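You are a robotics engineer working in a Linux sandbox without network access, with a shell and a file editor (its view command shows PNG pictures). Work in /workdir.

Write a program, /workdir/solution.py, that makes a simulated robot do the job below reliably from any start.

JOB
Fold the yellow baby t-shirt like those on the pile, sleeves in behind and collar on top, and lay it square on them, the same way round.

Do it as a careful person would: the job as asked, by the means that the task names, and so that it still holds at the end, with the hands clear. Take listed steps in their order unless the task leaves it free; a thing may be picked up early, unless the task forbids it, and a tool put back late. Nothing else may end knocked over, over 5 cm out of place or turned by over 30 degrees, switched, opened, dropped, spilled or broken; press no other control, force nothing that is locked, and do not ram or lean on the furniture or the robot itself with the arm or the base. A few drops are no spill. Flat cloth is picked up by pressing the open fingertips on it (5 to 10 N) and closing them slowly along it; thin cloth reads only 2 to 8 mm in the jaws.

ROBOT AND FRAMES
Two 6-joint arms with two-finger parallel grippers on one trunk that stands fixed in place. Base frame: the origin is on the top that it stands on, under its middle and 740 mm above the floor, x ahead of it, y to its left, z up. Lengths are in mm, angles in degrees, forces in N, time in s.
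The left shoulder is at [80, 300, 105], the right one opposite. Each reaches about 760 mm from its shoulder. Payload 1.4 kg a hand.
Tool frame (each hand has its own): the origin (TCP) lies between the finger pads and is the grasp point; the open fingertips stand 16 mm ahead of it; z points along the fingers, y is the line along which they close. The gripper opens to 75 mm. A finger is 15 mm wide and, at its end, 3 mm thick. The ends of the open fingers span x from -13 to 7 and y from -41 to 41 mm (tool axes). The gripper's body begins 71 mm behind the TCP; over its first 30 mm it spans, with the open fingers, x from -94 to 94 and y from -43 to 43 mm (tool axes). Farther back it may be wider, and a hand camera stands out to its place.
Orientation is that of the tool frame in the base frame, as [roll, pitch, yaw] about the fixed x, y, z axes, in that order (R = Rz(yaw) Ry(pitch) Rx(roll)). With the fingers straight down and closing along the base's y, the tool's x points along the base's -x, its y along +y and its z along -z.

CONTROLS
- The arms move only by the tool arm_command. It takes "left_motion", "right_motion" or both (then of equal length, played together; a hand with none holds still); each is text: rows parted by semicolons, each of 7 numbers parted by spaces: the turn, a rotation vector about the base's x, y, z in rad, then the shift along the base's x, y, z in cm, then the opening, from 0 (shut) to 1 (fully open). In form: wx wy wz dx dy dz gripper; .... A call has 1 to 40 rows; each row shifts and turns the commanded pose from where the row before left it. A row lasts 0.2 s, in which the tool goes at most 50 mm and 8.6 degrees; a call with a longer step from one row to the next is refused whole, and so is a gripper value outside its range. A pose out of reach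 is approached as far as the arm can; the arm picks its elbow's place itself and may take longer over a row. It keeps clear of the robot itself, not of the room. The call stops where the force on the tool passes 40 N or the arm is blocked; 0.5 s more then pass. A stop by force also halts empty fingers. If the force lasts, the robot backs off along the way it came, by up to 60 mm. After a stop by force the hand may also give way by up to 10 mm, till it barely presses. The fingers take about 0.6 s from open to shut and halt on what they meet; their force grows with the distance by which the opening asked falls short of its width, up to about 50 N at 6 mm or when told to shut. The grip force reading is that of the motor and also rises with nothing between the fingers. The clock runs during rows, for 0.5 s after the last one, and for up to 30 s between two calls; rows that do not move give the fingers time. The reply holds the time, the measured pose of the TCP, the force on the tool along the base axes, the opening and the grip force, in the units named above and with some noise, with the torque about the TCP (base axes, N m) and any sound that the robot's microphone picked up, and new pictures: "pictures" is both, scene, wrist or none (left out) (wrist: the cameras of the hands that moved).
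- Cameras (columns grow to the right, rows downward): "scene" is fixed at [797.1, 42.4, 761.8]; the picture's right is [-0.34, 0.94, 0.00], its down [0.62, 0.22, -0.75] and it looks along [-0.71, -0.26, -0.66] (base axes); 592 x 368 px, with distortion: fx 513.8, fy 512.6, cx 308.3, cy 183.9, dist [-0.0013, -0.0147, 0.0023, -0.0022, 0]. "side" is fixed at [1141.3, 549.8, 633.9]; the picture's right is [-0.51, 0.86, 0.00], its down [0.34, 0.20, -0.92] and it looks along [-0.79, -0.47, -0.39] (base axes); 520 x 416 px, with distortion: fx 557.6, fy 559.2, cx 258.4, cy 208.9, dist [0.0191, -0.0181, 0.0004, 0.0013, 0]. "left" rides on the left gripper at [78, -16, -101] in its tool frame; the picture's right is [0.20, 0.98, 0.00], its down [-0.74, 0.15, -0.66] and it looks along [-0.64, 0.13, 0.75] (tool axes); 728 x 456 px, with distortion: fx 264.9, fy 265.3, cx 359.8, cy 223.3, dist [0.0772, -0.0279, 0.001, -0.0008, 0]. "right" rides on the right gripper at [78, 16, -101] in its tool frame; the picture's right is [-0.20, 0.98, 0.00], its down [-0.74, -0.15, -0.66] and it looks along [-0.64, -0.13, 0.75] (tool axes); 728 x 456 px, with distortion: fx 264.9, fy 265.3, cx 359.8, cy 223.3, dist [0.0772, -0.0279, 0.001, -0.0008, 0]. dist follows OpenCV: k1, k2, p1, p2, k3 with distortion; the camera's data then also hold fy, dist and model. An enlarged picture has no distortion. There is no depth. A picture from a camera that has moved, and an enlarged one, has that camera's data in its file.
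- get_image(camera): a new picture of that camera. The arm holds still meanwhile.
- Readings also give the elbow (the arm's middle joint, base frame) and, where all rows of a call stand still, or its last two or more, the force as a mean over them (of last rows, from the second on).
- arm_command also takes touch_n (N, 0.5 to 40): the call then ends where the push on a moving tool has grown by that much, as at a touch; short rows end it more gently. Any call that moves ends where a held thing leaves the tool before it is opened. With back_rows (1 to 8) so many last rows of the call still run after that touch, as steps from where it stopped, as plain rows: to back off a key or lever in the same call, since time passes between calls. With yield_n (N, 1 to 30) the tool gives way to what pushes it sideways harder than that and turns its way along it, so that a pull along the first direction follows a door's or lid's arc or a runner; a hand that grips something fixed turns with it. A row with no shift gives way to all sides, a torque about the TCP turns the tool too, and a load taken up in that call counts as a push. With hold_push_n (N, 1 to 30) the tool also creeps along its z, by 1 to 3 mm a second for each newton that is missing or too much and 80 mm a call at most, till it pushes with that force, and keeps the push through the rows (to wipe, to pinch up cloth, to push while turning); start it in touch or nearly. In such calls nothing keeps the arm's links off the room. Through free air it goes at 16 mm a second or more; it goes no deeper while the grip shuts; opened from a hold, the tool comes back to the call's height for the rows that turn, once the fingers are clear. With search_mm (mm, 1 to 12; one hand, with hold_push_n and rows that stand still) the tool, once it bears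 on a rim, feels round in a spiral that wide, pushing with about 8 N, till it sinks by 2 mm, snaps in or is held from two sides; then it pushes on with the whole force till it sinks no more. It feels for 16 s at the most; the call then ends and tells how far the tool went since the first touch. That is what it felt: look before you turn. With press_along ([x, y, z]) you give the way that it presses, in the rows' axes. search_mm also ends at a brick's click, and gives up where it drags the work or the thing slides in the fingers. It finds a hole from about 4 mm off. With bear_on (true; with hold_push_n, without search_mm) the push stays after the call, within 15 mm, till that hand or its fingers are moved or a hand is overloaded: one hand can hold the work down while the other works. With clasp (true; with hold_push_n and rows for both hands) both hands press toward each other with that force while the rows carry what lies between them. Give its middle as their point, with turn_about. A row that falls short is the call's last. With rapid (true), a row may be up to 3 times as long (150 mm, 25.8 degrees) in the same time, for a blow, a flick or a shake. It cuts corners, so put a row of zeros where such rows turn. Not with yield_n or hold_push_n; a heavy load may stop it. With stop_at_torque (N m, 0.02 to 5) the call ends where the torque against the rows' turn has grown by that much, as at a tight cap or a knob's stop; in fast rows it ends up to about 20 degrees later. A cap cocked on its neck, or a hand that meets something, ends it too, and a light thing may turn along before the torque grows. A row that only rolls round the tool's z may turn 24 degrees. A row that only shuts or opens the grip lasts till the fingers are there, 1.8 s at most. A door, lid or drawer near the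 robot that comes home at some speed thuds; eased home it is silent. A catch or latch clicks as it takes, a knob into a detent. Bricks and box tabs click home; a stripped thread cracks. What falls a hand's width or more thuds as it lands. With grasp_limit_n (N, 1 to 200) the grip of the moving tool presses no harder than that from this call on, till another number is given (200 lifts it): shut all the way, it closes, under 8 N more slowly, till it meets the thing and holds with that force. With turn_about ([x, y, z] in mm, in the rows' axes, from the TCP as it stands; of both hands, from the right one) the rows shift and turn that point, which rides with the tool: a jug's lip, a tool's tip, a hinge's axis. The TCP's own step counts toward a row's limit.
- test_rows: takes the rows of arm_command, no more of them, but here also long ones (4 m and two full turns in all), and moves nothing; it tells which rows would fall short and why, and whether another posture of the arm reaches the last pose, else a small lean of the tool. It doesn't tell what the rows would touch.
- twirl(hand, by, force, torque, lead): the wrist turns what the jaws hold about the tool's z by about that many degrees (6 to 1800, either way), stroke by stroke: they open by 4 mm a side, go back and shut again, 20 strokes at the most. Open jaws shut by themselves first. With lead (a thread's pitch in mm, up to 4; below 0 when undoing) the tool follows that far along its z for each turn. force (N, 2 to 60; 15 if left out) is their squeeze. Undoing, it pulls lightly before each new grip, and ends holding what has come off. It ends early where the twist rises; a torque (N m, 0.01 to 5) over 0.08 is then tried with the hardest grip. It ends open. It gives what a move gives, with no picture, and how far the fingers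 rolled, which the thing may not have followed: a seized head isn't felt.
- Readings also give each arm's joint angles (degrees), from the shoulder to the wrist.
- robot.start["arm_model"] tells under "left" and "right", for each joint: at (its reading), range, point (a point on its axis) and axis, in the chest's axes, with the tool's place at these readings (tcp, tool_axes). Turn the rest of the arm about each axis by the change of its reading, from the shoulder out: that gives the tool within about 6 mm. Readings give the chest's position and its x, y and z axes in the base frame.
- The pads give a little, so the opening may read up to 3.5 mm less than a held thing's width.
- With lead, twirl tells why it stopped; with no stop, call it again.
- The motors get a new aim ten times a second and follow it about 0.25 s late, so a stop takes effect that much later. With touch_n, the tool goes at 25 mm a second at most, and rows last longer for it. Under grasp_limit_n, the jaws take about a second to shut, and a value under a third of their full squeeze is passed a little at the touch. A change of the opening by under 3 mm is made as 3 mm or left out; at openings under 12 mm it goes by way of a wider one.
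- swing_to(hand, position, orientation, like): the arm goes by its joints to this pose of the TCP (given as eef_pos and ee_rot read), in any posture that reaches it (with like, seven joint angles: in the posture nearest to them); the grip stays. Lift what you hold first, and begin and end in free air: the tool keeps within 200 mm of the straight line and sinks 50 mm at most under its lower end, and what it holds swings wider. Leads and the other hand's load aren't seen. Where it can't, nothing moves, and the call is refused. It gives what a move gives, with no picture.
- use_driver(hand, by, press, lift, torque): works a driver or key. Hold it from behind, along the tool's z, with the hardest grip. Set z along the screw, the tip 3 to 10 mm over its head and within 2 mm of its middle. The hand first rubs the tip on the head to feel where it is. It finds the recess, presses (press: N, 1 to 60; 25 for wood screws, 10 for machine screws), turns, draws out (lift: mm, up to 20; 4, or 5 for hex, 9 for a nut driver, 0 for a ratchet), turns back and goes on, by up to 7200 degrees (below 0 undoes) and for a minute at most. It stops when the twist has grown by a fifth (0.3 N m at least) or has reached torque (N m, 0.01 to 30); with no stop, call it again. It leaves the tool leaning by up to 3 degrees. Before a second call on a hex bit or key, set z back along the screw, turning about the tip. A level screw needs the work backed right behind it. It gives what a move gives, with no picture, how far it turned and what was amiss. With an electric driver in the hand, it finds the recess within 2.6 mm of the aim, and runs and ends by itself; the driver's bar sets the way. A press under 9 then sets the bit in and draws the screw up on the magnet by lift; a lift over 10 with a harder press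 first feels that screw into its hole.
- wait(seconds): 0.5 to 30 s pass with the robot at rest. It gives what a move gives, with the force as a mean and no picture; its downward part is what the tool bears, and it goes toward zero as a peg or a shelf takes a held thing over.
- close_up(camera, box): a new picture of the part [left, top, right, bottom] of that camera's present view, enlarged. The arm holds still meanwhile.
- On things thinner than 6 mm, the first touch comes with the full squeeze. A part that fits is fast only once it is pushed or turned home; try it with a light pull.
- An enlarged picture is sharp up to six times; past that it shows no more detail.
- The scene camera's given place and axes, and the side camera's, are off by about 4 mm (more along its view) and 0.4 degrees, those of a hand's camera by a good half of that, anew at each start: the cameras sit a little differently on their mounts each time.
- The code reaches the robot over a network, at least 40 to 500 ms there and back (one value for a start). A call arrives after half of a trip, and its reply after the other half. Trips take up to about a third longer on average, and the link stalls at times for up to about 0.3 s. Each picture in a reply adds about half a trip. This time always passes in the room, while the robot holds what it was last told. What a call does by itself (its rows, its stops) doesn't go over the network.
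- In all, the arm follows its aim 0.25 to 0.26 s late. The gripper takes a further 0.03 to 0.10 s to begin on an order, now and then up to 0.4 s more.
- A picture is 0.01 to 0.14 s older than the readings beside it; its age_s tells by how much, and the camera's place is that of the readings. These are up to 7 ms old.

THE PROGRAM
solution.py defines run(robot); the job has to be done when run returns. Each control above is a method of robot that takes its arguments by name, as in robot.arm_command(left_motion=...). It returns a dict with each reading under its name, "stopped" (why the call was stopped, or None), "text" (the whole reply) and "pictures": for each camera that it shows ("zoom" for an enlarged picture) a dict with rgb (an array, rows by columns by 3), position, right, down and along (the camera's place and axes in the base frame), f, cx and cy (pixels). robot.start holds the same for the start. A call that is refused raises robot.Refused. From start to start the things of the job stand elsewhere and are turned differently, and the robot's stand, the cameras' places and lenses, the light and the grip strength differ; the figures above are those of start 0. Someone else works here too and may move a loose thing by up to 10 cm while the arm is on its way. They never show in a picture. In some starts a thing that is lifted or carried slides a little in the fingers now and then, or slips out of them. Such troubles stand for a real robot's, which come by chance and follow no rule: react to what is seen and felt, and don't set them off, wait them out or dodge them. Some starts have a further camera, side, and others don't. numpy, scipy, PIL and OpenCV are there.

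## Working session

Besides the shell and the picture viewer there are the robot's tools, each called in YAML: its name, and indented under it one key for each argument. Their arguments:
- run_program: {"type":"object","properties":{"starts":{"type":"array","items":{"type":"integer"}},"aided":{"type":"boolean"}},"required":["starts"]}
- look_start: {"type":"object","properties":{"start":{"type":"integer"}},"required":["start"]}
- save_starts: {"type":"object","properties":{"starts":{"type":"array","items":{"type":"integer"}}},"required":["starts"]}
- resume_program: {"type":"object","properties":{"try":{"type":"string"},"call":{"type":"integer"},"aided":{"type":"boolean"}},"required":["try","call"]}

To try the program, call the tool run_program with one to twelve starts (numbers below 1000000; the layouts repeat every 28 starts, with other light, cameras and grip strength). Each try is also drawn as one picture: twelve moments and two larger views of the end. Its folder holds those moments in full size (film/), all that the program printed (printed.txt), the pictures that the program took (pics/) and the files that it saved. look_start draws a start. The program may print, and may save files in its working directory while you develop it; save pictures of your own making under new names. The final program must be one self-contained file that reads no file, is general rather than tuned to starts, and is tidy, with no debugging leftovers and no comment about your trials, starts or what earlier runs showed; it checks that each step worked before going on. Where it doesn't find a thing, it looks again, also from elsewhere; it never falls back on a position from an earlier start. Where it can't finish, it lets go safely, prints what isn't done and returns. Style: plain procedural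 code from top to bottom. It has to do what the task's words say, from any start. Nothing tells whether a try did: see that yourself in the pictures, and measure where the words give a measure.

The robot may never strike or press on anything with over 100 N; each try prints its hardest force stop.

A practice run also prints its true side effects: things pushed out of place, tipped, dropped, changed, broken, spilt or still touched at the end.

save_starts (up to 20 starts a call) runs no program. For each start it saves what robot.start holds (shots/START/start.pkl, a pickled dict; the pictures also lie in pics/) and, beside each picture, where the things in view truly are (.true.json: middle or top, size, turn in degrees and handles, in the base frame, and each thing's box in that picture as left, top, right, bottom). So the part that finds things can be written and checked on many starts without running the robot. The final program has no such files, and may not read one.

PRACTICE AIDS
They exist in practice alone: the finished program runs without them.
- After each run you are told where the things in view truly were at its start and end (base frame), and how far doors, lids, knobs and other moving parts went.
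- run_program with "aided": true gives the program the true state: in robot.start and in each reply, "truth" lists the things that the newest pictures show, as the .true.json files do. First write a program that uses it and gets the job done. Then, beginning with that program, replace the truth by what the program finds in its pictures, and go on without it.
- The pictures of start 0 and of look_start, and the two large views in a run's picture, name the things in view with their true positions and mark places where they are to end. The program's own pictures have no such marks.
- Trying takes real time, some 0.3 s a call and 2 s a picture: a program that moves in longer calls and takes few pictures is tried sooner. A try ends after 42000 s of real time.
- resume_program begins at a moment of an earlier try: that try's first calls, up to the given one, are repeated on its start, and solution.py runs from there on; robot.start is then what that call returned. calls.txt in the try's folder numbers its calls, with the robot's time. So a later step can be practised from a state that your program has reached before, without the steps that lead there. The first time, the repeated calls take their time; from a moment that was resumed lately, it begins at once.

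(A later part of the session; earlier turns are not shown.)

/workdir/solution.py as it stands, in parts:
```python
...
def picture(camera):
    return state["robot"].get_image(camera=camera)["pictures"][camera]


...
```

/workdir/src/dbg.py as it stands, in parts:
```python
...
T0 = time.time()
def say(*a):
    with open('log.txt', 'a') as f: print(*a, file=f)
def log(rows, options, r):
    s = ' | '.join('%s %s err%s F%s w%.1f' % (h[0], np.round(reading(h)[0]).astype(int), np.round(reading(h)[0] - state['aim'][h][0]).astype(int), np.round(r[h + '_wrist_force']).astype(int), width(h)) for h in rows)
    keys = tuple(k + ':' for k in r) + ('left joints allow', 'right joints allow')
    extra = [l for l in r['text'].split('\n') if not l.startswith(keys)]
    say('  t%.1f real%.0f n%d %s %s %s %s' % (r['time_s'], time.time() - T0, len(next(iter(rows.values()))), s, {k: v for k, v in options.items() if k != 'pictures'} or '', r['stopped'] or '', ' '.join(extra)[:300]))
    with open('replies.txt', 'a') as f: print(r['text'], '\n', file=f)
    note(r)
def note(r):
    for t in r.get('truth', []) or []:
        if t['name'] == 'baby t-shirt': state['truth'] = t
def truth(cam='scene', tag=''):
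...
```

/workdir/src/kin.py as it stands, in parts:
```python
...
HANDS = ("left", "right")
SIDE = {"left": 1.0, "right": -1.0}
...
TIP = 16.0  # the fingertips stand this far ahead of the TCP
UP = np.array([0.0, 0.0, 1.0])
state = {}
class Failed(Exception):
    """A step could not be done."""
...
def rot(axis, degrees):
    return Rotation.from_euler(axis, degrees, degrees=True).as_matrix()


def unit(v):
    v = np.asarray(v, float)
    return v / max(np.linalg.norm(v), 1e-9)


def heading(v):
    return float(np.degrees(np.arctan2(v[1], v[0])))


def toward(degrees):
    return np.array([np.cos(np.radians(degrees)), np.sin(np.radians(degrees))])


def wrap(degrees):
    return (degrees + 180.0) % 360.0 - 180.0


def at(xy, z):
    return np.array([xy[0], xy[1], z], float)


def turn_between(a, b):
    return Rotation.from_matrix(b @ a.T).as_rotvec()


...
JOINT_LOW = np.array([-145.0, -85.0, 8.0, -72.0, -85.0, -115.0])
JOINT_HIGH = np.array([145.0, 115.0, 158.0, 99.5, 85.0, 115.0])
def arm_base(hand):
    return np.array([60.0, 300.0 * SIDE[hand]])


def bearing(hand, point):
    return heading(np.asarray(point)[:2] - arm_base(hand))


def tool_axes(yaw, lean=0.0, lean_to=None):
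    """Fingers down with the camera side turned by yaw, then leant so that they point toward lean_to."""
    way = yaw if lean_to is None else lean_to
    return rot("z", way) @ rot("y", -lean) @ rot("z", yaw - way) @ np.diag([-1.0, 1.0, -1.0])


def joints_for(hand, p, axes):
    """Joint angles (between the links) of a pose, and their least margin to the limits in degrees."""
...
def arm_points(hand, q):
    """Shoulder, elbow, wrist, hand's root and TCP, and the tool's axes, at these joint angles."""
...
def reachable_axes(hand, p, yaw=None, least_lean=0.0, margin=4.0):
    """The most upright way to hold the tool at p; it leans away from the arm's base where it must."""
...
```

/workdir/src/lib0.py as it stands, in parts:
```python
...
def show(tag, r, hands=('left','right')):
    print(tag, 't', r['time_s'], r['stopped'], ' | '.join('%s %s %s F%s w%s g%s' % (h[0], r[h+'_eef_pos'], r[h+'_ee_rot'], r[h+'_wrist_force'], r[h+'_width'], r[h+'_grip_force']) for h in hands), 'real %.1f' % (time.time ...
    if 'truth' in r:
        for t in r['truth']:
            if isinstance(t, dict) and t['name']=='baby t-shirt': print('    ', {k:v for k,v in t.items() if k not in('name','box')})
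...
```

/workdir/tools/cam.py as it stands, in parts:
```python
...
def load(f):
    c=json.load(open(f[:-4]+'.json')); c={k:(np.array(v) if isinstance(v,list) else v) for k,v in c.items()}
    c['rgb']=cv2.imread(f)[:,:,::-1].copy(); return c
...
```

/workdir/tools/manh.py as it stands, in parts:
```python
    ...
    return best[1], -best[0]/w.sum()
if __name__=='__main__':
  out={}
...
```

```bash
cd /workdir
cat > src/mot.py <<'E'

def shifted(hand, p, axes, sign):
    """The true pose for a motor reading (sign 1), or the reading for a true pose (sign -1)."""
    q = joints_for(hand, p, axes)[0]
    (before, turned), (after, now) = arm_points(hand, q), arm_points(hand, q + sign * state["offsets"][hand])
    return np.asarray(p, float) + after[-1] - before[-1], now @ turned.T @ axes


def reading(hand, reply=None):
    reply = reply or state["last"]
    return (np.array(reply[hand + "_eef_pos"], float),
            Rotation.from_euler("xyz", reply[hand + "_ee_rot"], degrees=True).as_matrix())


def pose(hand):
    return shifted(hand, *reading(hand), 1)


def aimed(hand):
    return shifted(hand, *state["aim"][hand], 1)


def width(hand):
    return state["last"][hand + "_width"]


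def begin(robot):
    state.clear()
    state.update(robot=robot, last=robot.start, offsets={hand: np.zeros(6) for hand in HANDS})
    state["aim"] = {hand: reading(hand) for hand in HANDS}
    state["grip"] = {hand: 1.0 if width(hand) > 20 else 0.0 for hand in HANDS}


def send(rows, **options):
    """Plays rows of (turn, shift in mm, opening) and keeps track of the commanded poses."""
    text = {hand + "_motion": "; ".join(" ".join("%.4f" % v for v in [*turn, *(shift / 10.0), grip])
                                        for turn, shift, grip in steps) for hand, steps in rows.items()}
    reply = state["robot"].arm_command(**text, **options)
    state["last"] = reply
    for hand, steps in rows.items():
        p, axes = state["aim"][hand]
        for turn, shift, grip in steps:
            p, axes = p + shift, Rotation.from_rotvec(turn).as_matrix() @ axes
        state["grip"][hand] = steps[-1][2]
        seen = reading(hand)
        lost = np.linalg.norm(seen[0] - p) > 30.0 or reply["stopped"] or "hold_push_n" in options
        state["aim"][hand] = seen if lost else (p, axes)
    log(rows, options, reply)
    return reply


def move(paths, speed=48.0, rest=0, pictures="none", **options):
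    """Takes each hand through its poses (position, axes[, opening]); both reach their n-th pose together."""
    rapid = speed > 50.0
    turn_step = 0.145 * (speed / 50.0 if rapid else 1.0)
    now = {hand: (*state["aim"][hand], state["grip"][hand]) for hand in paths}
    rows = {hand: [] for hand in paths}
    for i in range(max(len(path) for path in paths.values())):
        legs = {}
        for hand, path in paths.items():
            goal = path[min(i, len(path) - 1)]
            goal = (*shifted(hand, goal[0], goal[1], -1), goal[2] if len(goal) > 2 else now[hand][2])
            legs[hand] = (turn_between(now[hand][1], goal[1]), goal[0] - now[hand][0], goal[2])
            now[hand] = goal
        count = max(max(np.linalg.norm(turn) / turn_step, np.linalg.norm(shift) / speed)
                    for turn, shift, _ in legs.values())
        count = max(1, int(np.ceil(count - 1e-6)))
        for hand, (turn, shift, grip) in legs.items():
            rows[hand] += [(turn / count, shift / count, grip)] * count
    for hand in paths:
        rows[hand] += [(np.zeros(3), np.zeros(3), now[hand][2])] * rest
    total = len(next(iter(rows.values())))
    if rapid:
        options["rapid"] = True
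    for first in range(0, total, 40):
        reply = send({hand: steps[first:first + 40] for hand, steps in rows.items()},
                     pictures=pictures if first + 40 >= total else "none", **options)
        if reply["stopped"]:
            break
    return reply


def joint_paths(goals, speed):
    """Poses, one to a row, that take each arm straight through its joint angles to its goal angles."""
    starts = {hand: joints_for(hand, *aimed(hand))[0] for hand in goals}
    for count in range(1, 80):
        paths, longest = {}, 0.0
        for hand, q in goals.items():
            chain = [arm_points(hand, a) for a in np.linspace(starts[hand], q, count + 1)]
            paths[hand] = [(points[-1], axes) for points, axes in chain]
            for (p0, a0), (p1, a1) in zip(paths[hand], paths[hand][1:]):
                longest = max(longest, np.linalg.norm(p1 - p0) / speed,
                              np.linalg.norm(turn_between(a0, a1)) / (0.0029 * speed))
        if longest < 0.95:
            break
    return {hand: path[1:] for hand, path in paths.items()}


def swing(goals, opening=None, speed=80.0, **options):
    """Moves the arms through free air to these joint angles."""
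    paths = joint_paths(goals, speed)
    if opening is not None:
        paths = {hand: [(p, axes, opening) for p, axes in path] for hand, path in paths.items()}
    return move(paths, speed=speed, **options)


def set_grip(hands, opening, **options):
    return move({hand: [(*aimed(hand), opening)] for hand in hands}, **options)

E
cat > src/vis.py <<'E'

# ---------------------------------------------------------------- cameras

def camera_from(picture, hand=None, reply=None):
    """A picture with its camera's data; a hand's camera is put where the calibrated arm holds it."""
    left, _, right = np.linalg.svd(np.array([picture["right"], picture["down"], picture["along"]], float))
    f = float(picture["f"])
    camera = dict(rgb=picture["rgb"], position=np.array(picture["position"], float), axes=left @ right, hand=hand,
                  lens=np.array([[f, 0, picture["cx"]], [0, picture.get("fy", f), picture["cy"]], [0, 0, 1.0]]),
                  dist=np.array(picture.get("dist", np.zeros(5)), float))
    if hand:
        p, axes = reading(hand, reply)
        true_p, true_axes = shifted(hand, p, axes, 1)
        turn = true_axes @ axes.T
        camera.update(position=true_p + turn @ (camera["position"] - p), axes=camera["axes"] @ turn.T,
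                      tool=(true_p, true_axes), opening=(reply or state["last"])[hand + "_width"])
    return camera


def look(name):
    return camera_from(state["robot"].get_image(camera=name)["pictures"][name], name if name in HANDS else None)


def project(camera, points):
    local = (np.asarray(points, float) - camera["position"]) @ camera["axes"].T
    depth = np.maximum(local[..., 2], 1e-3)
    x, y = local[..., 0] / depth, local[..., 1] / depth
    k1, k2, p1, p2 = camera["dist"][:4]
    r2 = x * x + y * y
    scale = 1 + k1 * r2 + k2 * r2 * r2
    lens = camera["lens"]
    u = lens[0, 0] * (x * scale + 2 * p1 * x * y + p2 * (r2 + 2 * x * x)) + lens[0, 2]
    v = lens[1, 1] * (y * scale + p1 * (r2 + 2 * y * y) + 2 * p2 * x * y) + lens[1, 2]
    return np.where(((depth > 1) & (r2 < 3.0))[..., None], np.stack([u, v], -1), -1e4)


def rays(camera, pixels):
    flat = cv2.undistortPointsIter(np.asarray(pixels, float).reshape(-1, 1, 2), camera["lens"], camera["dist"],
                                   None, None, (cv2.TERM_CRITERIA_COUNT, 30, 0)).reshape(-1, 2)
    ways = np.c_[flat, np.ones(len(flat))] @ camera["axes"]
    return ways / np.linalg.norm(ways, axis=1, keepdims=True)


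def own_hand_mask(camera):
    """The pixels in which a hand's camera sees its own gripper."""
    mask = np.zeros(camera["rgb"].shape[:2], np.uint8)
    if camera["hand"]:
        p, axes = camera["tool"]
        half = camera["opening"] / 2.0
        parts = [[(x, y, -66.0) for x in (-90.0, -2.0) for y in (-56.0 - half / 3, 56.0 + half / 3)]
                 + [(x, y, -90.0) for x in (-20.0, 2.0) for y in (-50.0, 50.0)]]
        for side in (-1.0, 1.0):
            parts.append([(x, side * (half + y), z) for x, y, z in
                          ((9, -1, 18), (9, 4, 18), (-14, -1, 18), (-14, 4, 18), (10, -1, -55), (10, 32, -55),
                           (-60, -1, -70), (-60, 32, -70), (10, 9, -8))])
        for part in parts:
            pixels = project(camera, p + np.array(part) @ axes.T)
            cv2.fillConvexPoly(mask, cv2.convexHull(pixels[pixels[:, 0] > -5e3].astype(np.int32)), 1)
    return mask > 0


def line_planes(camera):
    """Normals of the planes through the camera and the picture's straight lines, and the lines' lengths."""
    found = cv2.createLineSegmentDetector().detect(cv2.cvtColor(camera["rgb"], cv2.COLOR_RGB2GRAY))[0]
    if found is None:
        return np.zeros((0, 3)), np.zeros(0)
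    lines = found.reshape(-1, 2, 2)
    lengths = np.linalg.norm(lines[:, 0] - lines[:, 1], axis=1)
    hidden = ndimage.binary_dilation(own_hand_mask(camera), iterations=6)
    middle = np.clip(lines.mean(1).astype(int), 0, np.array(hidden.shape[::-1]) - 1)
    keep = (lengths > 18) & ~hidden[middle[:, 1], middle[:, 0]]
    if not keep.any():
        return np.zeros((0, 3)), np.zeros(0)
    normals = np.cross(rays(camera, lines[keep, 0]), rays(camera, lines[keep, 1]))
    return normals / np.linalg.norm(normals, axis=1, keepdims=True), lengths[keep]


def joint_offsets(errors):
    """Offsets of all joints from those of base, pitch, wrist and roll; the pitch is shared so that the tips stay put."""
    q = joints_for("left", [380.0, 300.0, 80.0], tool_axes(0.0))[0]
    levers = np.array([(arm_points("left", q + step)[0][-1] - arm_points("left", q)[0][-1])[::2] for step in np.eye(6)[1:4]])
    share = np.cross(levers[:, 0], levers[:, 1])
    return np.array([errors[0], *(errors[1] * share / share.sum()), errors[2], errors[3]])


def fit_offsets(shots, fixed):
    """Finds the joints' offsets that make the room's lines run along three square directions in all pictures."""
    room_lines = [line_planes(camera) for camera in fixed]

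    def agreement(normals, lengths, room, spread):
        return (lengths * np.exp(-0.5 * (np.abs(normals @ room).min(1) / spread) ** 2)).sum()

    yaws = np.arange(-45.0, 45.0, 0.1)
    yaw = yaws[np.argmax([sum(agreement(*lines, rot("z", a), 0.01) for lines in room_lines) for a in yaws])]
    room = rot("z", yaw)
    unit_offsets = np.array([joint_offsets(e) for e in np.eye(4)])
    for hand in HANDS:
        seen = []
        for camera in shots[hand]:
            q = joints_for(hand, *camera["tool"])[0]
            turns = [turn_between(arm_points(hand, q)[1], arm_points(hand, q + d)[1]) for d in unit_offsets]
            seen.append((*line_planes(camera), np.array(turns)))

        def misfit(errors, spread):
            score = sum(agreement(normals, lengths, Rotation.from_rotvec(-errors @ turns).as_matrix() @ room, spread)
                        for normals, lengths, turns in seen)
            return -score + 20.0 * ((errors / [0.5, 4.0, 1.2, 3.0]) ** 2).sum()

        fits = []
        for errors in [np.array([0.0, a, 0.0, b]) for a in (-4.0, 0.0, 4.0) for b in (-2.5, 2.5)]:
            for spread in (0.03, 0.012, 0.006):
                result = minimize(misfit, errors, args=(spread,))
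                errors = result.x
            fits.append((result.fun, errors))
        state["offsets"][hand] = min(fits, key=lambda fit: fit[0])[1] @ unit_offsets
    state["room_yaw"] = yaw

E
cat > /tmp/a.py <<'E'
import pickle,time
exec(open('src/kin.py').read()+open('src/mot.py').read()+open('src/vis.py').read())
np.set_printoptions(precision=1,suppress=True,linewidth=200)
print(joint_offsets([0,1,0,0]))
for s in (9,0,15,7):
    D=pickle.load(open(f'runs/007_start{s}/data.pkl','rb'))
    for sel in (range(16),[1,3,8,12]):
        state['offsets']={h:np.zeros(6) for h in HANDS}; t=time.time()
        shots={h:[camera_from(D[k][1][h],h,D[k][0]) for k in sel] for h in HANDS}
        fit_offsets(shots,[camera_from(D[0][1][c]) for c in (('scene','side') if len(sel)>4 else ('scene',))])
        print(s,len(sel),'%.1f'%state['room_yaw'],[np.array([o[0],o[1:4].sum(),o[4],o[5]]) for o in state['offsets'].values()],'%.1fs'%(time.time()-t))
state['offsets']={h:np.zeros(6) for h in HANDS}
d=pickle.load(open('shots/0/start.pkl','rb')); ims=[]
for c in [camera_from(d['pictures'][h],h,d) for h in HANDS]+[camera_from(D[k][1][h],h,D[k][0]) for k,h in ((3,'left'),(8,'right'))]:
    im=c['rgb'].copy(); m=own_hand_mask(c); im[m,0]=200; ims.append(cv2.resize(im,None,fx=.6,fy=.6))
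cv2.imwrite('view/a.png',np.vstack([np.hstack(ims[:2]),np.hstack(ims[2:])])[:,:,::-1])
E
python3 /tmp/a.py
```

```text
[ 0.   0.9 -1.1  1.2  0.   0. ]
9 16 -1.5 [array([ 0.1, -1.5,  0.3, -0.5]), array([ 0. , -3.6, -0.6,  0.3])] 2.6s
9 4 -1.5 [array([-0.4, -1.6,  0.3, -0.9]), array([-0.7, -3.6, -0.2, -0.4])] 0.9s
0 16 -1.1 [array([ 0.4, -2.3, -0.6,  2.4]), array([ 0.7,  4.3, -0.7,  2. ])] 3.2s
0 4 -0.9 [array([-0.1, -2.3, -0.4,  1.7]), array([ 0. ,  4.3, -0.7,  1.2])] 1.0s
15 16 3.4 [array([ 0.5, -1.1, -1.2, -0.8]), array([-0.3, -2.6, -0.2, -2.9])] 2.6s
15 4 3.4 [array([ 0.8, -1.2, -1.2, -0.5]), array([-0.4, -2.7, -0.2, -2.9])] 0.8s
7 16 0.1 [array([-1.2, -1.4, -1.9,  1.9]), array([-0.1,  1.5, -1.1, -5.6])] 2.6s
7 4 -0.2 [array([-0.3, -1.6, -1.8,  2.7]), array([ 0.1,  1.5, -1.1, -5.2])] 0.8s
```

View /workdir/view/a.png

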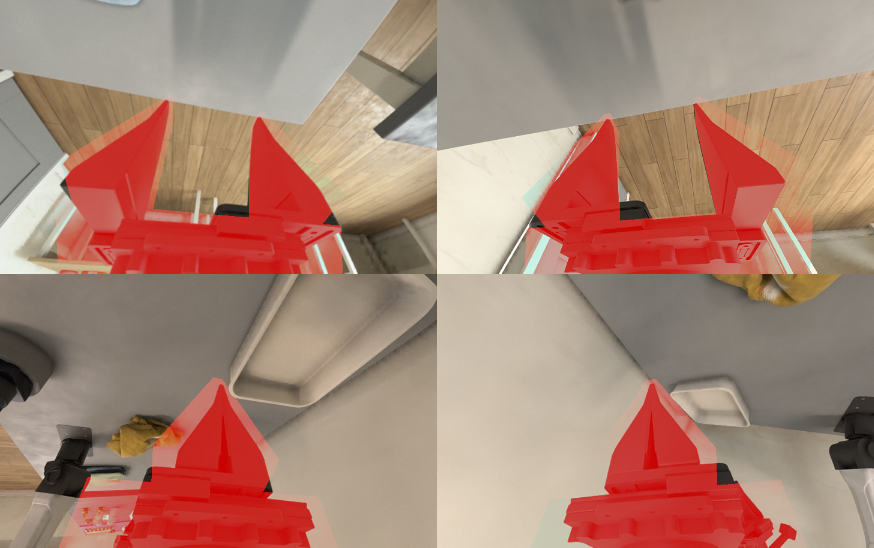

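```bash
cd /workdir; sed -i 's/parts = \[\[(x, y, -66.0) for x in (-90.0, -2.0)/parts = [[(x, y, -62.0) for x in (-90.0, 4.0)/' src/vis.py
cat > /tmp/a.py <<'E'
import pickle,time
exec(open('src/kin.py').read()+open('src/mot.py').read()+open('src/vis.py').read())
np.set_printoptions(precision=0,suppress=True,linewidth=200)
d=pickle.load(open('shots/0/start.pkl','rb')); state['offsets']={h:np.zeros(6) for h in HANDS}
C={h:camera_from(d['pictures'][h],h,d) for h in HANDS}
def cam_at(h,q):
    c=dict(C[h]); p0,R0=c['tool']; P,A=arm_points(h,q); T=A@R0.T
    c['position']=P[-1]+T@(c['position']-p0); c['axes']=c['axes']@T.T; return c,P
def score(q,h,G,ylim):
    c,P=cam_at(h,q); uv=project(c,G); u,v=uv[:,0],uv[:,1]
    edge=np.minimum(np.minimum(u,728-u),np.minimum(v,456-v))
    wedge=np.maximum(185-v,(abs(u-364)-14-(v-190)*0.6)*0.85)
    wedge=np.minimum(wedge,np.maximum(350-v,abs(u-364)-170))
    m=np.minimum(edge,wedge); vis=1/(1+np.exp(-np.clip(m/8,-30,30)))
    dv=c['position']-G; ob=np.hypot(dv[:,0],dv[:,1])/np.maximum(dv[:,2],1)
    S=np.concatenate([np.linspace(a,b,5) for a,b in ((P[0]-[0,0,100],P[0]),(P[0],P[1]),(P[1],P[2]))])
    e=-dv/np.linalg.norm(dv,axis=1,keepdims=True); w=S-c['position']; al=e@w.T
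    dist=np.sqrt(np.maximum((w*w).sum(1)-al**2,0)); occ=np.where(al>0,1/(1+np.exp(-np.clip((dist-50)/5,-30,30))),1).min(1)
    ys=np.r_[P[2:,1],c['position'][1]]*SIDE[h]
    pen=max(0,250-P[-1][2])/100+max(0,170-np.hypot(*c['position'][:2]))/100+max(0,P[:,0].max()-430)/100+max(0,ylim-ys.min())/100
    return -(vis*occ).mean()+0.25*ob.mean()+pen,(vis*occ).mean(),ob.mean(),c['position'],P[-1]
from scipy.optimize import differential_evolution
for h,(x0,x1,y0,y1),yl in [('right',(100,490,-400,70),200),('left',(100,490,-380,90),20),('left',(120,440,40,360),200)]:
    G=np.array([[x,y,0] for x in np.linspace(x0,x1,9) for y in np.linspace(y0,y1,9)])
    for seed in range(4):
        o=differential_evolution(lambda q:score(q,h,G,yl)[0],list(zip(JOINT_LOW+5,JOINT_HIGH-5)),seed=seed,maxiter=90,popsize=10,polish=False)
        print(h,o.x,['%.2f'%v if np.ndim(v)==0 else v for v in score(o.x,h,G,yl)])
E
timeout 550 python3 /tmp/a.py
```

```text
right [-15. -24.  67.  94.  37.  87.] ['-0.73', '0.82', '0.40', array([ 221., -201.,  498.]), array([ 295., -223.,  396.])]
right [-12. -17.  57.  94.  32.  94.] ['-0.72', '0.82', '0.36', array([ 253., -200.,  522.]), array([ 323., -227.,  420.])]
right [   7.  -35.   65.   94.   -3. -109.] ['-0.74', '0.89', '0.61', array([ 194., -407.,  486.]), array([ 264., -323.,  419.])]
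right [-11. -24.  54.  94.  24. 105.] ['-0.72', '0.81', '0.35', array([ 225., -200.,  553.]), array([ 297., -239.,  455.])]
left [ -31.    4.   22.   93.  -25. -110.] ['-0.87', '0.98', '0.44', array([216.,  61., 600.]), array([298.,  34., 506.])]
left [ -37.   -1.   24.   93.  -18. -110.] ['-0.87', '0.99', '0.47', array([171.,  61., 606.]), array([260.,  34., 517.])]
left [ -34.    4.   19.   94.  -23. -109.] ['-0.87', '0.98', '0.45', array([194.,  56., 605.]), array([279.,  27., 514.])]
left [-80.  -4.  31.  94.  30. 110.] ['-0.85', '0.99', '0.55', array([226., 132., 578.]), array([227.,  29., 502.])]
left [  26.  -33.   75.   94.  -23. -109.] ['-0.88', '0.95', '0.30', array([246., 252., 488.]), array([286., 296., 375.])]
left [  29.  -32.   71.   94.  -25. -109.] ['-0.88', '0.96', '0.29', array([244., 258., 503.]), array([287., 302., 391.])]
left [  28.  -30.   73.   94.  -25. -108.] ['-0.88', '0.96', '0.30', array([259., 262., 490.]), array([296., 304., 375.])]
left [-74. -45.  84.  94.  36. 110.] ['-0.89', '0.98', '0.36', array([204., 285., 468.]), array([223., 202., 372.])]
```

```bash
cd /workdir; cat > src/top.py <<'E'

# ---------------------------------------------------------------- the table seen from above

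CORNER = np.array([-60.0, -740.0])  # cell (0, 0) of the top view; a cell is 1 mm, rows run along x
CELLS = (700, 1200)
SURVEY = {"left": np.array([-31.0, 4.0, 22.0, 93.0, -25.0, -110.0]),
          "right": np.array([-12.0, -17.0, 57.0, 94.0, 32.0, 94.0])}
PARKED = {"left": np.array([10.0, -20.0, 75.0, 85.0, 0.0, -40.0]),
          "right": np.array([-10.0, -20.0, 75.0, 85.0, 0.0, 40.0])}
CALIBRATION = ([0.0, 0.0, 45.0, 70.0, 0.0, 0.0], [25.0, -10.0, 85.0, 90.0, 0.0, 75.0],
               [-10.0, -10.0, 85.0, 90.0, 0.0, -20.0], [-25.0, -20.0, 80.0, 75.0, -20.0, -100.0])


def cell(xy):
    return tuple(np.clip(np.round(np.asarray(xy)[..., :2] - CORNER).astype(int), 0, np.array(CELLS) - 1).T)


def points_of(mask):
    return np.argwhere(mask) + CORNER


def disc(radius):
    return cv2.getStructuringElement(cv2.MORPH_ELLIPSE, (2 * radius + 1, 2 * radius + 1))


def grown(mask, radius):
    change = cv2.dilate if radius > 0 else cv2.erode
    return change(mask.astype(np.uint8), disc(abs(radius))) > 0


def largest(mask):
    labels, count = ndimage.label(mask)
    return labels == 1 + np.argmax(np.bincount(labels.ravel())[1:]) if count else mask


def hand_spheres(p, axes):
    """Centres and radii that cover a hand, without its fingertips."""
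    local = np.array([(-62, 0, -88, 42), (-10, 0, -88, 45), (78, 0, -101, 22), (35, 0, -130, 14), (-43, 0, -150, 42),
                      (-43, 0, -215, 45), (-25, 0, -45, 24)], float)
    return p + local[:, :3] @ axes.T, local[:, 3]


def arm_spheres(hand, p, axes):
    points = arm_points(hand, joints_for(hand, p, axes)[0])[0]
    links = np.concatenate([np.linspace(a, b, 7) for a, b in zip([at(arm_base(hand), 30.0), *points[:2]], points[:3])])
    return links, np.full(len(links), 42.0)


def robot_mask(camera):
    """The pixels in which the arms or the mast may hide the table."""
    mask = own_hand_mask(camera).astype(np.uint8)
    groups = [(np.linspace([0, 0, 20], [0, 0, 800], 40), np.r_[48, 45, 42, 35, np.full(36, 26.0)])]
    for hand in HANDS:
        groups.append(arm_spheres(hand, *pose(hand)))
        if hand != camera["hand"]:
            groups.append(hand_spheres(*pose(hand)))
    around = np.array([toward(a) for a in range(0, 360, 30)])
    for centres, radii in groups:
        for centre, radius in zip(centres, radii):
            way = unit(centre - camera["position"])
            across = unit(np.cross(way, [0.3, 0.5, 0.8]))
            rim = project(camera, centre + radius * around @ np.array([across, np.cross(way, across)]))
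            if (rim[:, 0] > -5e3).all():
                cv2.fillConvexPoly(mask, rim.astype(np.int32), 1)
    return mask > 0


def top_view(camera, height=6.0):
    """The picture drawn onto a level plane, its colours as multiples of the table's grey, and what is seen of it."""
    if "hidden" not in camera:
        camera["hidden"] = robot_mask(camera)
    grid = np.stack([*np.meshgrid(CORNER[0] + np.arange(0, CELLS[0], 4) + 1.5, CORNER[1] + np.arange(0, CELLS[1], 4) + 1.5,
                                  indexing="ij"), np.full((CELLS[0] // 4, CELLS[1] // 4), height)], -1)
    pixels = cv2.resize(project(camera, grid).astype(np.float32), CELLS[::-1])
    rgb = cv2.remap(camera["rgb"], pixels, None, cv2.INTER_LINEAR).astype(np.float32) + 1.0
    clear = np.pad(~camera["hidden"][3:-3, 3:-3], 3).astype(np.uint8)
    seen = cv2.remap(clear, pixels, None, cv2.INTER_NEAREST) > 0
    if "grey" not in camera:
        (x0, y0), (x1, y1) = cell([100, -600]), cell([400, 350])
        sample = rgb[x0:x1:4, y0:y1:4][seen[x0:x1:4, y0:y1:4]]
        if len(sample) < 50:
            return rgb, seen & False
        warmth = np.log(sample[:, 1] / sample[:, 2])
        camera["grey"] = np.median(sample[warmth < np.percentile(warmth, 15) + 0.08], axis=0)
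    return rgb / camera["grey"], seen


def is_yellow(rgb):
    return (rgb[..., 1] > 1.52 * rgb[..., 2]) & (rgb[..., 0] > 1.05 * rgb[..., 1]) & (rgb[..., 0] > 0.12)


def shirt_mask(cameras, height=6.0):
    """Where all the cameras that see a place find it covered by the shirt."""
    some, every = np.zeros(CELLS, bool), np.ones(CELLS, bool)
    for camera in cameras:
        rgb, seen = top_view(camera, height)
        yellow = ndimage.binary_fill_holes(grown(grown(is_yellow(rgb) & seen, 3), -3))
        some |= yellow & seen
        every &= yellow | ~seen
    return largest(grown(grown(some & every, -2), 2))


def cameras_in(reply):
    return [camera_from(picture, name if name in HANDS else None, reply) for name, picture in reply["pictures"].items()]


def survey():
    return cameras_in(swing(SURVEY, 0.0, rest=1, pictures="wrist"))


def calibrate():
    start = state["robot"].start
    fixed = [camera for camera in cameras_in(start) if not camera["hand"]]
    shots = [camera for camera in cameras_in(start) if camera["hand"]]
    for q in CALIBRATION:
        goals = {hand: np.array(q) * [SIDE[hand], 1, 1, 1, SIDE[hand], SIDE[hand]] for hand in HANDS}
        shots += cameras_in(swing(goals, 0.0, rest=1, pictures="wrist"))
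    shots += survey()
    fit_offsets({hand: [camera for camera in shots if camera["hand"] == hand] for hand in HANDS}, fixed)

E
cat > src/act.py <<'E'

# ---------------------------------------------------------------- pinching and laying

def gap(a, b):
    return (np.linalg.norm(a[0][:, None] - b[0][None], axis=2) - a[1][:, None] - b[1][None]).min()


def room_for(hand, p, axes):
    """How freely the arm holds this pose: the least of its joints' margins and its gaps to its foot and the mast."""
    spheres = hand_spheres(p, axes)
    links, radii = arm_spheres(hand, p, axes)
    mast = np.linspace([0, 0, 20], [0, 0, 800], 20), np.r_[48, 42, np.full(18, 25.0)]
    return min(joints_for(hand, p, axes)[1], gap(spheres, (links[:12], radii[:12])) / 2, gap(spheres, mast) / 2)


def on_table(xy, axes, height=0.0):
    """The TCP at which the fingertips stand at xy, that high above the table."""
    lowest = min(axes[2] @ [x, 0, TIP] for x in (-13.0, 7.0)) - axes[2] @ [-3.0, 0, TIP]
    return at(xy, height - lowest) - axes @ [-3.0, 0.0, TIP]


def pinch_choices(hand, xy, closing, slack=45.0):
    """(cost, yaw, lean) for the ways to set both fingertips down at xy, closing roughly along that heading."""
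    choices = []
    for yaw in np.arange(-180.0, 180.0, 10.0) + closing % 10.0:
        off = abs(wrap(2 * (yaw + 90.0 - closing)) / 2)
        if off > slack or abs(wrap(yaw - bearing(hand, xy))) > 150.0:
            continue
        for lean in (-20.0, -10.0, 0.0, 10.0, 20.0, 30.0, 36.0):
            axes = tool_axes(yaw, lean)
            room = min(room_for(hand, on_table(xy, axes, z), axes) for z in (0.0, 60.0))
            if room > 1.0:
                choices.append((off + 0.4 * abs(lean - 10.0) + 2.0 * max(0.0, 10.0 - room), yaw, lean))
    return sorted(choices)


def plan_pinches(targets, slack=45.0):
    """Tool axes for each hand's (xy, closing heading), the hands clear of each other; with a cost, or None."""
    options = {hand: pinch_choices(hand, *target, slack)[:25] for hand, target in targets.items()}
    if not all(options.values()):
        return None
    if len(targets) == 1:
        (hand, choices), = options.items()
        return choices[0][0], {hand: choices[0][1:]}
    bodies = {hand: [hand_spheres(on_table(targets[hand][0], tool_axes(*c[1:])), tool_axes(*c[1:])) for c in options[hand]]
              for hand in HANDS}
    best = None
    for a, body_a in zip(options["left"], bodies["left"]):
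        for b, body_b in zip(options["right"], bodies["right"]):
            apart = gap(body_a, body_b)
            cost = a[0] + b[0] + 0.5 * max(0.0, 40.0 - apart)
            if apart > 12.0 and (best is None or cost < best[0]):
                best = cost, {"left": a[1:], "right": b[1:]}
    return best


def held_axes(hand, p, yaw, least_lean=0.0):
    """Axes for carrying at p, turned as near to yaw as the wrist allows."""
    way = bearing(hand, p)
    return reachable_axes(hand, p, way + np.clip(wrap(yaw - way), -100.0, 100.0), least_lean)


def pinch(spots, grips, opening=0.8):
    """Presses the open fingertips on the cloth at each hand's spot and closes them along it."""
    axes = {hand: tool_axes(*grips[hand]) for hand in spots}
    goals = {hand: PARKED[hand] for hand in HANDS}
    for hand in spots:
        above = on_table(spots[hand], axes[hand], 130.0)
        goals[hand] = joints_for(hand, above, reachable_axes(hand, above, grips[hand][0]))[0]
    swing(goals, opening)
    move({hand: [(on_table(spots[hand], axes[hand], 60.0), axes[hand])] for hand in spots}, pictures="wrist")
    closing = [opening * share for share in (0.75, 0.5, 0.25, 0.0)]
    if state["variant"]["force"]:
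        move({hand: [(on_table(spots[hand], axes[hand], 6.0), axes[hand])] for hand in spots}, speed=30.0)
        move({hand: [(*aimed(hand), grip) for grip in [opening] * 4 + closing] for hand in spots}, hold_push_n=7.0)
    else:
        move({hand: [(on_table(spots[hand], axes[hand], z), axes[hand]) for z in (12.0, -4.0)] for hand in spots}, speed=30.0)
        move({hand: [(*aimed(hand), grip) for grip in closing] for hand in spots})


def let_go(hands):
    move({hand: [(*aimed(hand), 0.6), (aimed(hand)[0] + 70.0 * UP, aimed(hand)[1])] for hand in hands})


def shake(hands):
    move({hand: [(aimed(hand)[0] + dz * UP, aimed(hand)[1]) for dz in (-70.0, 0.0, -70.0, 0.0)] for hand in hands}, speed=75.0)


def drag_out(hand, spot, closing):
    """Lifts the shirt by one spot till it hangs free and lays it out across the table."""
    plan = plan_pinches({hand: (spot, closing)}, 90.0)
    if plan is None:
        raise Failed("a spot of the shirt is out of reach")
    pinch({hand: spot}, plan[1])
    yaw = plan[1][hand][0]
    top = np.array([290.0, -10.0, 440.0])
    path = [at(spot, 120.0), (at(spot, 200.0) + top) / 2, top]
    move({hand: [(p, held_axes(hand, p, yaw)) for p in path]}, speed=65.0, rest=1)
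    if state["variant"]["shake"]:
        shake([hand])
    truth("side", "hanging")
    path = [[290.0, -40.0, 330.0], [290.0, -190.0, 170.0], [290.0, -310.0, 70.0], [290.0, -370.0, 30.0]]
    move({hand: [(np.array(p), held_axes(hand, p, a)) for p, a in zip(path, np.linspace(yaw, 0.0, 5)[1:])]})
    let_go([hand])


def spread(spots, grips, span=None):
    """Lifts the shirt by two spots, pulls it taut between the hands and lays it down toward the robot."""
    pinch(spots, grips)
    line = spots["left"] - spots["right"]
    turn = wrap(90.0 - heading(line))
    apart = np.linalg.norm(line)
    middle = (spots["left"] + spots["right"]) / 2

    def both(centre, share, distance):
        way = at(toward(heading(line) + share * turn), 0.0)
        places = {hand: np.array(centre) + SIDE[hand] * way * distance / 2 for hand in HANDS}
        return {hand: (p, held_axes(hand, p, grips[hand][0] + share * turn, 15.0)) for hand, p in places.items()}

    def carry(stations, **options):
        poses = [both(*station) for station in stations]
        return move({hand: [station[hand] for station in poses] for hand in HANDS}, **options)

    top = np.array([380.0, -130.0, 370.0])
    carry([(at(middle, 90.0), 0.0, apart), ((at(middle, 150.0) + top) / 2, 0.5, apart - 10), (top, 1.0, apart - 10)], speed=60.0)
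    carry([(top, 1.0, 430.0)], speed=8.0, touch_n=6.0)
    apart = np.linalg.norm(pose("left")[0] - pose("right")[0])
    say("span", apart)
    if state["variant"]["shake"]:
        shake(HANDS)
    truth("side", "hanging by two")
    drop = 320.0 if apart < 330.0 else 240.0
    end = 170.0
    carry([([end + drop - 10, -130.0, drop + 30], 1.0, apart), ([end + drop - 40, -130.0, drop - 70], 1.0, apart - 5),
           ([end + 90, -130.0, 75.0], 1.0, apart - 5), ([end, -130.0, 28.0], 1.0, apart - 5)])
    let_go(HANDS)

E
cat >> src/dbg.py <<'E'
def shown(rgb, mask=None, marks=()):
    im = np.clip(rgb * 125, 0, 255).astype(np.uint8).copy()
    if mask is not None: im[mask & ~grown(mask, -1)] = (255, 0, 255)
    for k, m in enumerate(marks):
        c = cell(m); cv2.circle(im, (int(c[1]), int(c[0])), 4, [(255, 0, 0), (0, 0, 255), (0, 255, 0), (0, 255, 255), (255, 255, 255), (0, 0, 0)][k % 6], -1)
    (x0, y0), (x1, y1) = cell([50, -480]), cell([570, 160])
    return im[x0:x1, y0:y1][::-1, ::-1]
def keep(tag, cameras, mask=None, marks=()):
    n = state['kept'] = state.get('kept', 0) + 1
    views = [top_view(c) for c in cameras]
    rgb = views[0][0].copy()
    for v, s in views[1:]: rgb[~views[0][1] & s] = v[~views[0][1] & s]
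    cv2.imwrite('top%02d_%s.png' % (n, tag), shown(rgb, mask, marks)[:, :, ::-1])
    pickle.dump(dict(cameras=cameras, truth=state.get('truth'), marks=marks), open('top%02d_%s.pkl' % (n, tag), 'wb'))
    t = state.get('truth')
    say('KEPT', n, tag, 'area', None if mask is None else int(mask.sum()), t and {k: (np.round(v).astype(int).tolist() if isinstance(v, list) else v) for k, v in t.items() if k in ('own_corners', 'neck', 'lies_open', 'top_z')})
E
cat > src/e4.py <<'E'
def tip_of(mask, way):
    pts = points_of(grown(grown(mask, -4), 4)); d = pts @ way
    tip = pts[d > d.max() - 3].mean(0)
    near = pts[np.linalg.norm(pts - tip, axis=1) < 40]
    return tip, unit(tip - near.mean(0))

def run(robot):
    begin(robot); note(robot.start)
    code = int(abs(robot.start['pictures']['scene']['position']).sum() * 10)
    code = VAR.get(code, 0)
    state['variant'] = V = dict(force=code & 1, across=code >> 1 & 1, shake=code >> 2 & 1)
    say(V)
    calibrate(); say(state['offsets'], state['room_yaw'])
    for step in range(2):
        cams = survey(); mask = shirt_mask(cams); pts = points_of(mask); c = pts.mean(0)
        if step == 0:
            ok = pts[np.linalg.norm(pts - arm_base('right'), axis=1) > 150]
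            way = unit(ok[np.argmax(np.linalg.norm(ok - c, axis=1))] - c)
        else: way = np.array([0, 1.0])
        tip, u = tip_of(mask, way)
        spot = tip - u * (20 if V['across'] else 12)
        keep('drag', cams, mask, [spot])
        drag_out('right', spot, heading(u) + 90 * V['across'])
    cams = survey(); mask = shirt_mask(cams)
    T = {h: tip_of(mask, np.array([0, SIDE[h]])) for h in HANDS}
    spots = {h: T[h][0] - T[h][1] * 18 for h in HANDS}
    keep('ends', cams, mask, list(spots.values()))
    cl = heading(spots['left'] - spots['right']) + 90
    plan = plan_pinches({h: (spots[h], cl) for h in HANDS}, 90)
    spread(spots, plan[1])
    for step in range(2):
        cams = survey(); mask = shirt_mask(cams); t = state['truth']; C = np.array(t['own_corners'])[:, :2]
        if t['lies_open'] > 0.9: break
        depth = ndimage.distance_transform_edt(mask); pts = points_of(mask); best = None
        for i, j in ((0, 1), (2, 3), (0, 2), (1, 3)):
            for a, b in ((i, j), (j, i)):
                spots = {}
                for h, k in (('left', a), ('right', b)):
                    near = pts[np.linalg.norm(pts - C[k], axis=1) < 40]
                    spots[h] = C[k] + unit(near.mean(0) - C[k]) * 16 if len(near) else C[k]
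                line = spots['left'] - spots['right']
                if abs(wrap(heading(line) - 90)) > 100: continue
                plan = plan_pinches({h: (spots[h], heading(line) + 90) for h in HANDS}, 60)
                if plan is None: continue
                cost = plan[0] * 0.2 + depth[cell(C[a])] + depth[cell(C[b])] + (20 if abs(i - j) == 2 else 0) + 10 * (i == 2)
                if best is None or cost < best[0]: best = cost, spots, plan[1], (a, b)
        keep('pair', cams, mask, list(C) + (list(best[1].values()) if best else []))
        if best is None: break
        say('pair', best)
        spread(best[1], best[2])
    cams = survey(); keep('end', cams, shirt_mask(cams))
    print(V, 'open', state['truth']['lies_open'], 'real', int(time.time() - T0))
E
cat > tools/mock.py <<'E'
"""Kinematic stand-in for the robot, to catch code errors and bad poses."""
import sys, pickle, os, runpy, numpy as np, cv2
sys.path.insert(0,'/workdir/tools'); sys.path.insert(0,'/workdir/src')
import kin, cam as C
from scipy.spatial.transform import Rotation as Rot
SHIRT=np.array([(0,-110),(0,110),(190,110),(185,140),(258,178),(300,110),(325,50),(315,0),(325,-50),(300,-110),(258,-178),(185,-140),(190,-110)],float)
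class Mock:
    class Refused(Exception): pass
    def __init__(s,n,poly=None):
        s.start=pickle.load(open(f'/workdir/shots/{n}/start.pkl','rb')); s.t=0; s.held=0; s.rng=np.random.default_rng(n)
        s.p={h:np.array(s.start[h+'_eef_pos']) for h in kin.HANDS}; s.R={h:Rot.from_euler('xyz',s.start[h+'_ee_rot'],degrees=True).as_matrix() for h in kin.HANDS}
        s.p0=dict(s.p); s.R0=dict(s.R); s.w={h:75. for h in kin.HANDS}; s.place(); s.calls=0
        import json,glob
        s.pile=[t for f in glob.glob(f'/workdir/shots/{n}/pics/*.true.json') for t in json.load(open(f))['things'] if t['name'].startswith('folded') and t['centre'][2]>20]
    def place(s):
        a=s.rng.normal(0,12); s.M=kin.rot('z',a)[:2,:2]; s.o=np.array([150,-130])+s.rng.normal(0,10,2)
    def truth(s):
        w=lambda p:(list(s.M@np.array(p,float)+s.o)+[2.])
        return [dict(name='baby t-shirt',own_corners=[w(p) for p in ((0,-110),(0,110),(258,-178),(258,178))],neck=w((320,0)),centre=w((160,0)),lies_open=0.7,top_z=10)]
    def pic(s,name):
        c=dict(s.start['pictures'][name])
        if name in s.p:
            T=s.R[name]@s.R0[name].T; c['position']=s.p[name]+T@(c['position']-s.p0[name])
            for k in('right','down','along'): c[k]=T@c[k]
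        H,W=c['rgb'].shape[:2]; im=np.full((H,W,3),(130,126,118),np.uint8)
        def fill(P,z,col):
            P=np.concatenate([np.linspace(a,b,12) for a,b in zip(P,np.roll(P,-1,0))]); uv=C.project(c,np.c_[P,np.full(len(P),z)]); uv=uv[uv[:,0]>-5e3]
            if len(uv)>2: cv2.fillPoly(im,[uv.astype(np.int32)],col)
        for t in s.pile[:1]: fill(np.array([(-81,-89),(81,-89),(81,89),(-81,89)])@kin.rot('z',t['yaw'])[:2,:2].T+t['centre'][:2],40,(145,158,128))
        fill(SHIRT@s.M.T+s.o,5,(190,150,70)); c['rgb']=im; return c
    def reply(s,pics=()):
        r=dict(stopped=None,text='',time_s=s.t,pictures={n:s.pic(n) for n in pics},truth=s.truth())
        for h in s.p: r.update({h+'_eef_pos':list(s.p[h]),h+'_ee_rot':list(Rot.from_matrix(s.R[h]).as_euler('xyz',degrees=True)),h+'_width':s.w[h],h+'_wrist_force':[0,0,0],h+'_grip_force':0})
        return r
    def arm_command(s,left_motion=None,right_motion=None,pictures='none',rapid=False,**kw):
        M={h:np.array([[float(v) for v in r.split()] for r in m.split(';')]) for h,m in(('left',left_motion),('right',right_motion)) if m}
        n={len(m) for m in M.values()}; assert len(n)==1 and max(n)<=40; n=max(n); k=3 if rapid else 1; s.calls+=1; st=None; warn={}
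        for i in range(n):
            for h,m in M.items():
                r=m[i]; assert np.linalg.norm(r[3:6])<=5*k+1e-3 and np.linalg.norm(r[:3])<=0.1501*k and 0<=r[6]<=1,(h,r)
                s.p[h]=s.p[h]+r[3:6]*10; s.R[h]=Rot.from_rotvec(r[:3]).as_matrix()@s.R[h]; s.w[h]=r[6]*75
                q,mg=kin.joints_for(h,s.p[h],s.R[h])
                if mg<-1.5: warn[h,'joint']=(i,q.round(),round(mg),s.p[h].round())
                rm=G['room_for'](h,s.p[h],s.R[h])
                if rm<min(mg,0)-1: warn[h,'self']=(i,round(rm*2),s.p[h].round())
                b=G['hand_spheres'](s.p[h],s.R[h])
                if (b[0][:,2]-b[1]).min()<0: warn[h,'table']=(i,s.p[h].round())
            B={h:[np.concatenate(z) for z in zip(G['hand_spheres'](s.p[h],s.R[h]),G['arm_spheres'](h,s.p[h],s.R[h]))] for h in s.p}
            g=G['gap'](B['left'],B['right'])
            if g<5: warn['arms']=(i,round(g),s.p['left'].round(),s.p['right'].round())
            if 'touch_n' in kw and len(M)==2 and np.linalg.norm(s.p['left']-s.p['right'])>s.span+5: st='touch'; break
        if 'touch_n' not in kw: s.span=np.linalg.norm(s.p['left']-s.p['right'])
        for k,v in warn.items(): print('WARN call',s.calls,k,v)
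        s.t+=n*0.2+0.7
        r=s.reply({'none':[],'wrist':list(M),'scene':['scene'],'both':['scene']+list(M)}[pictures]); r['stopped']=st; return r
    def get_image(s,camera): return dict(pictures={camera:s.pic(camera)},text='',stopped=None,truth=s.truth())
    def close_up(s,camera,box):
        c=s.pic(camera); l,t,r,b=box; k=c['rgb'].shape[1]/(r-l); c['rgb']=cv2.resize(c['rgb'][int(t):int(b),int(l):int(r)],None,fx=k,fy=k)
        c['f']*=k; c['cx']=(c['cx']-l)*k; c['cy']=(c['cy']-t)*k; c.pop('fy'); c.pop('dist'); return dict(pictures={'zoom':c},text='',stopped=None)
    def wait(s,seconds): s.t+=seconds; return s.reply()
if __name__=='__main__':
    os.makedirs('/tmp/mock',exist_ok=True); os.chdir('/tmp/mock'); os.system('rm -f /tmp/mock/*')
    G={}; exec(open('/workdir/solution.py').read(),G); G['fit_offsets']=lambda a,b:G['state'].update(room_yaw=0.0)
    for n in sys.argv[1:]:
        m=Mock(int(n)); G['run'](m); print('mock',n,'t',round(m.t),'calls',m.calls)
E
cat > tools/var.py <<'E'
import sys,pickle
print('VAR =',{int(abs(pickle.load(open(f'/workdir/shots/{s}/start.pkl','rb'))['pictures']['scene']['position']).sum()*10):i for i,s in enumerate(sys.argv[1:])})
E
(cat src/kin.py src/mot.py src/vis.py src/top.py src/act.py src/dbg.py src/e4.py; python3 tools/var.py 0 1 2 3 4 5 6 7 8 9 10 14) > solution.py; time python3 tools/mock.py 0 1
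```

```text
WARN call 29 ('right', 'self') (14, -16, array([ 170., -287.,   28.]))
WARN call 30 ('right', 'self') (1, -5, array([ 170., -287.,   63.]))
{'force': 0, 'across': 0, 'shake': 0} open 0.7 real 4
mock 0 t 113 calls 49
WARN call 29 ('right', 'self') (14, -16, array([ 170., -288.,   28.]))
WARN call 30 ('right', 'self') (1, -5, array([ 170., -288.,   63.]))
{'force': 1, 'across': 0, 'shake': 0} open 0.7 real 9
mock 1 t 116 calls 49
real	0m10.604s
user	0m9.724s
sys	0m0.537s
```

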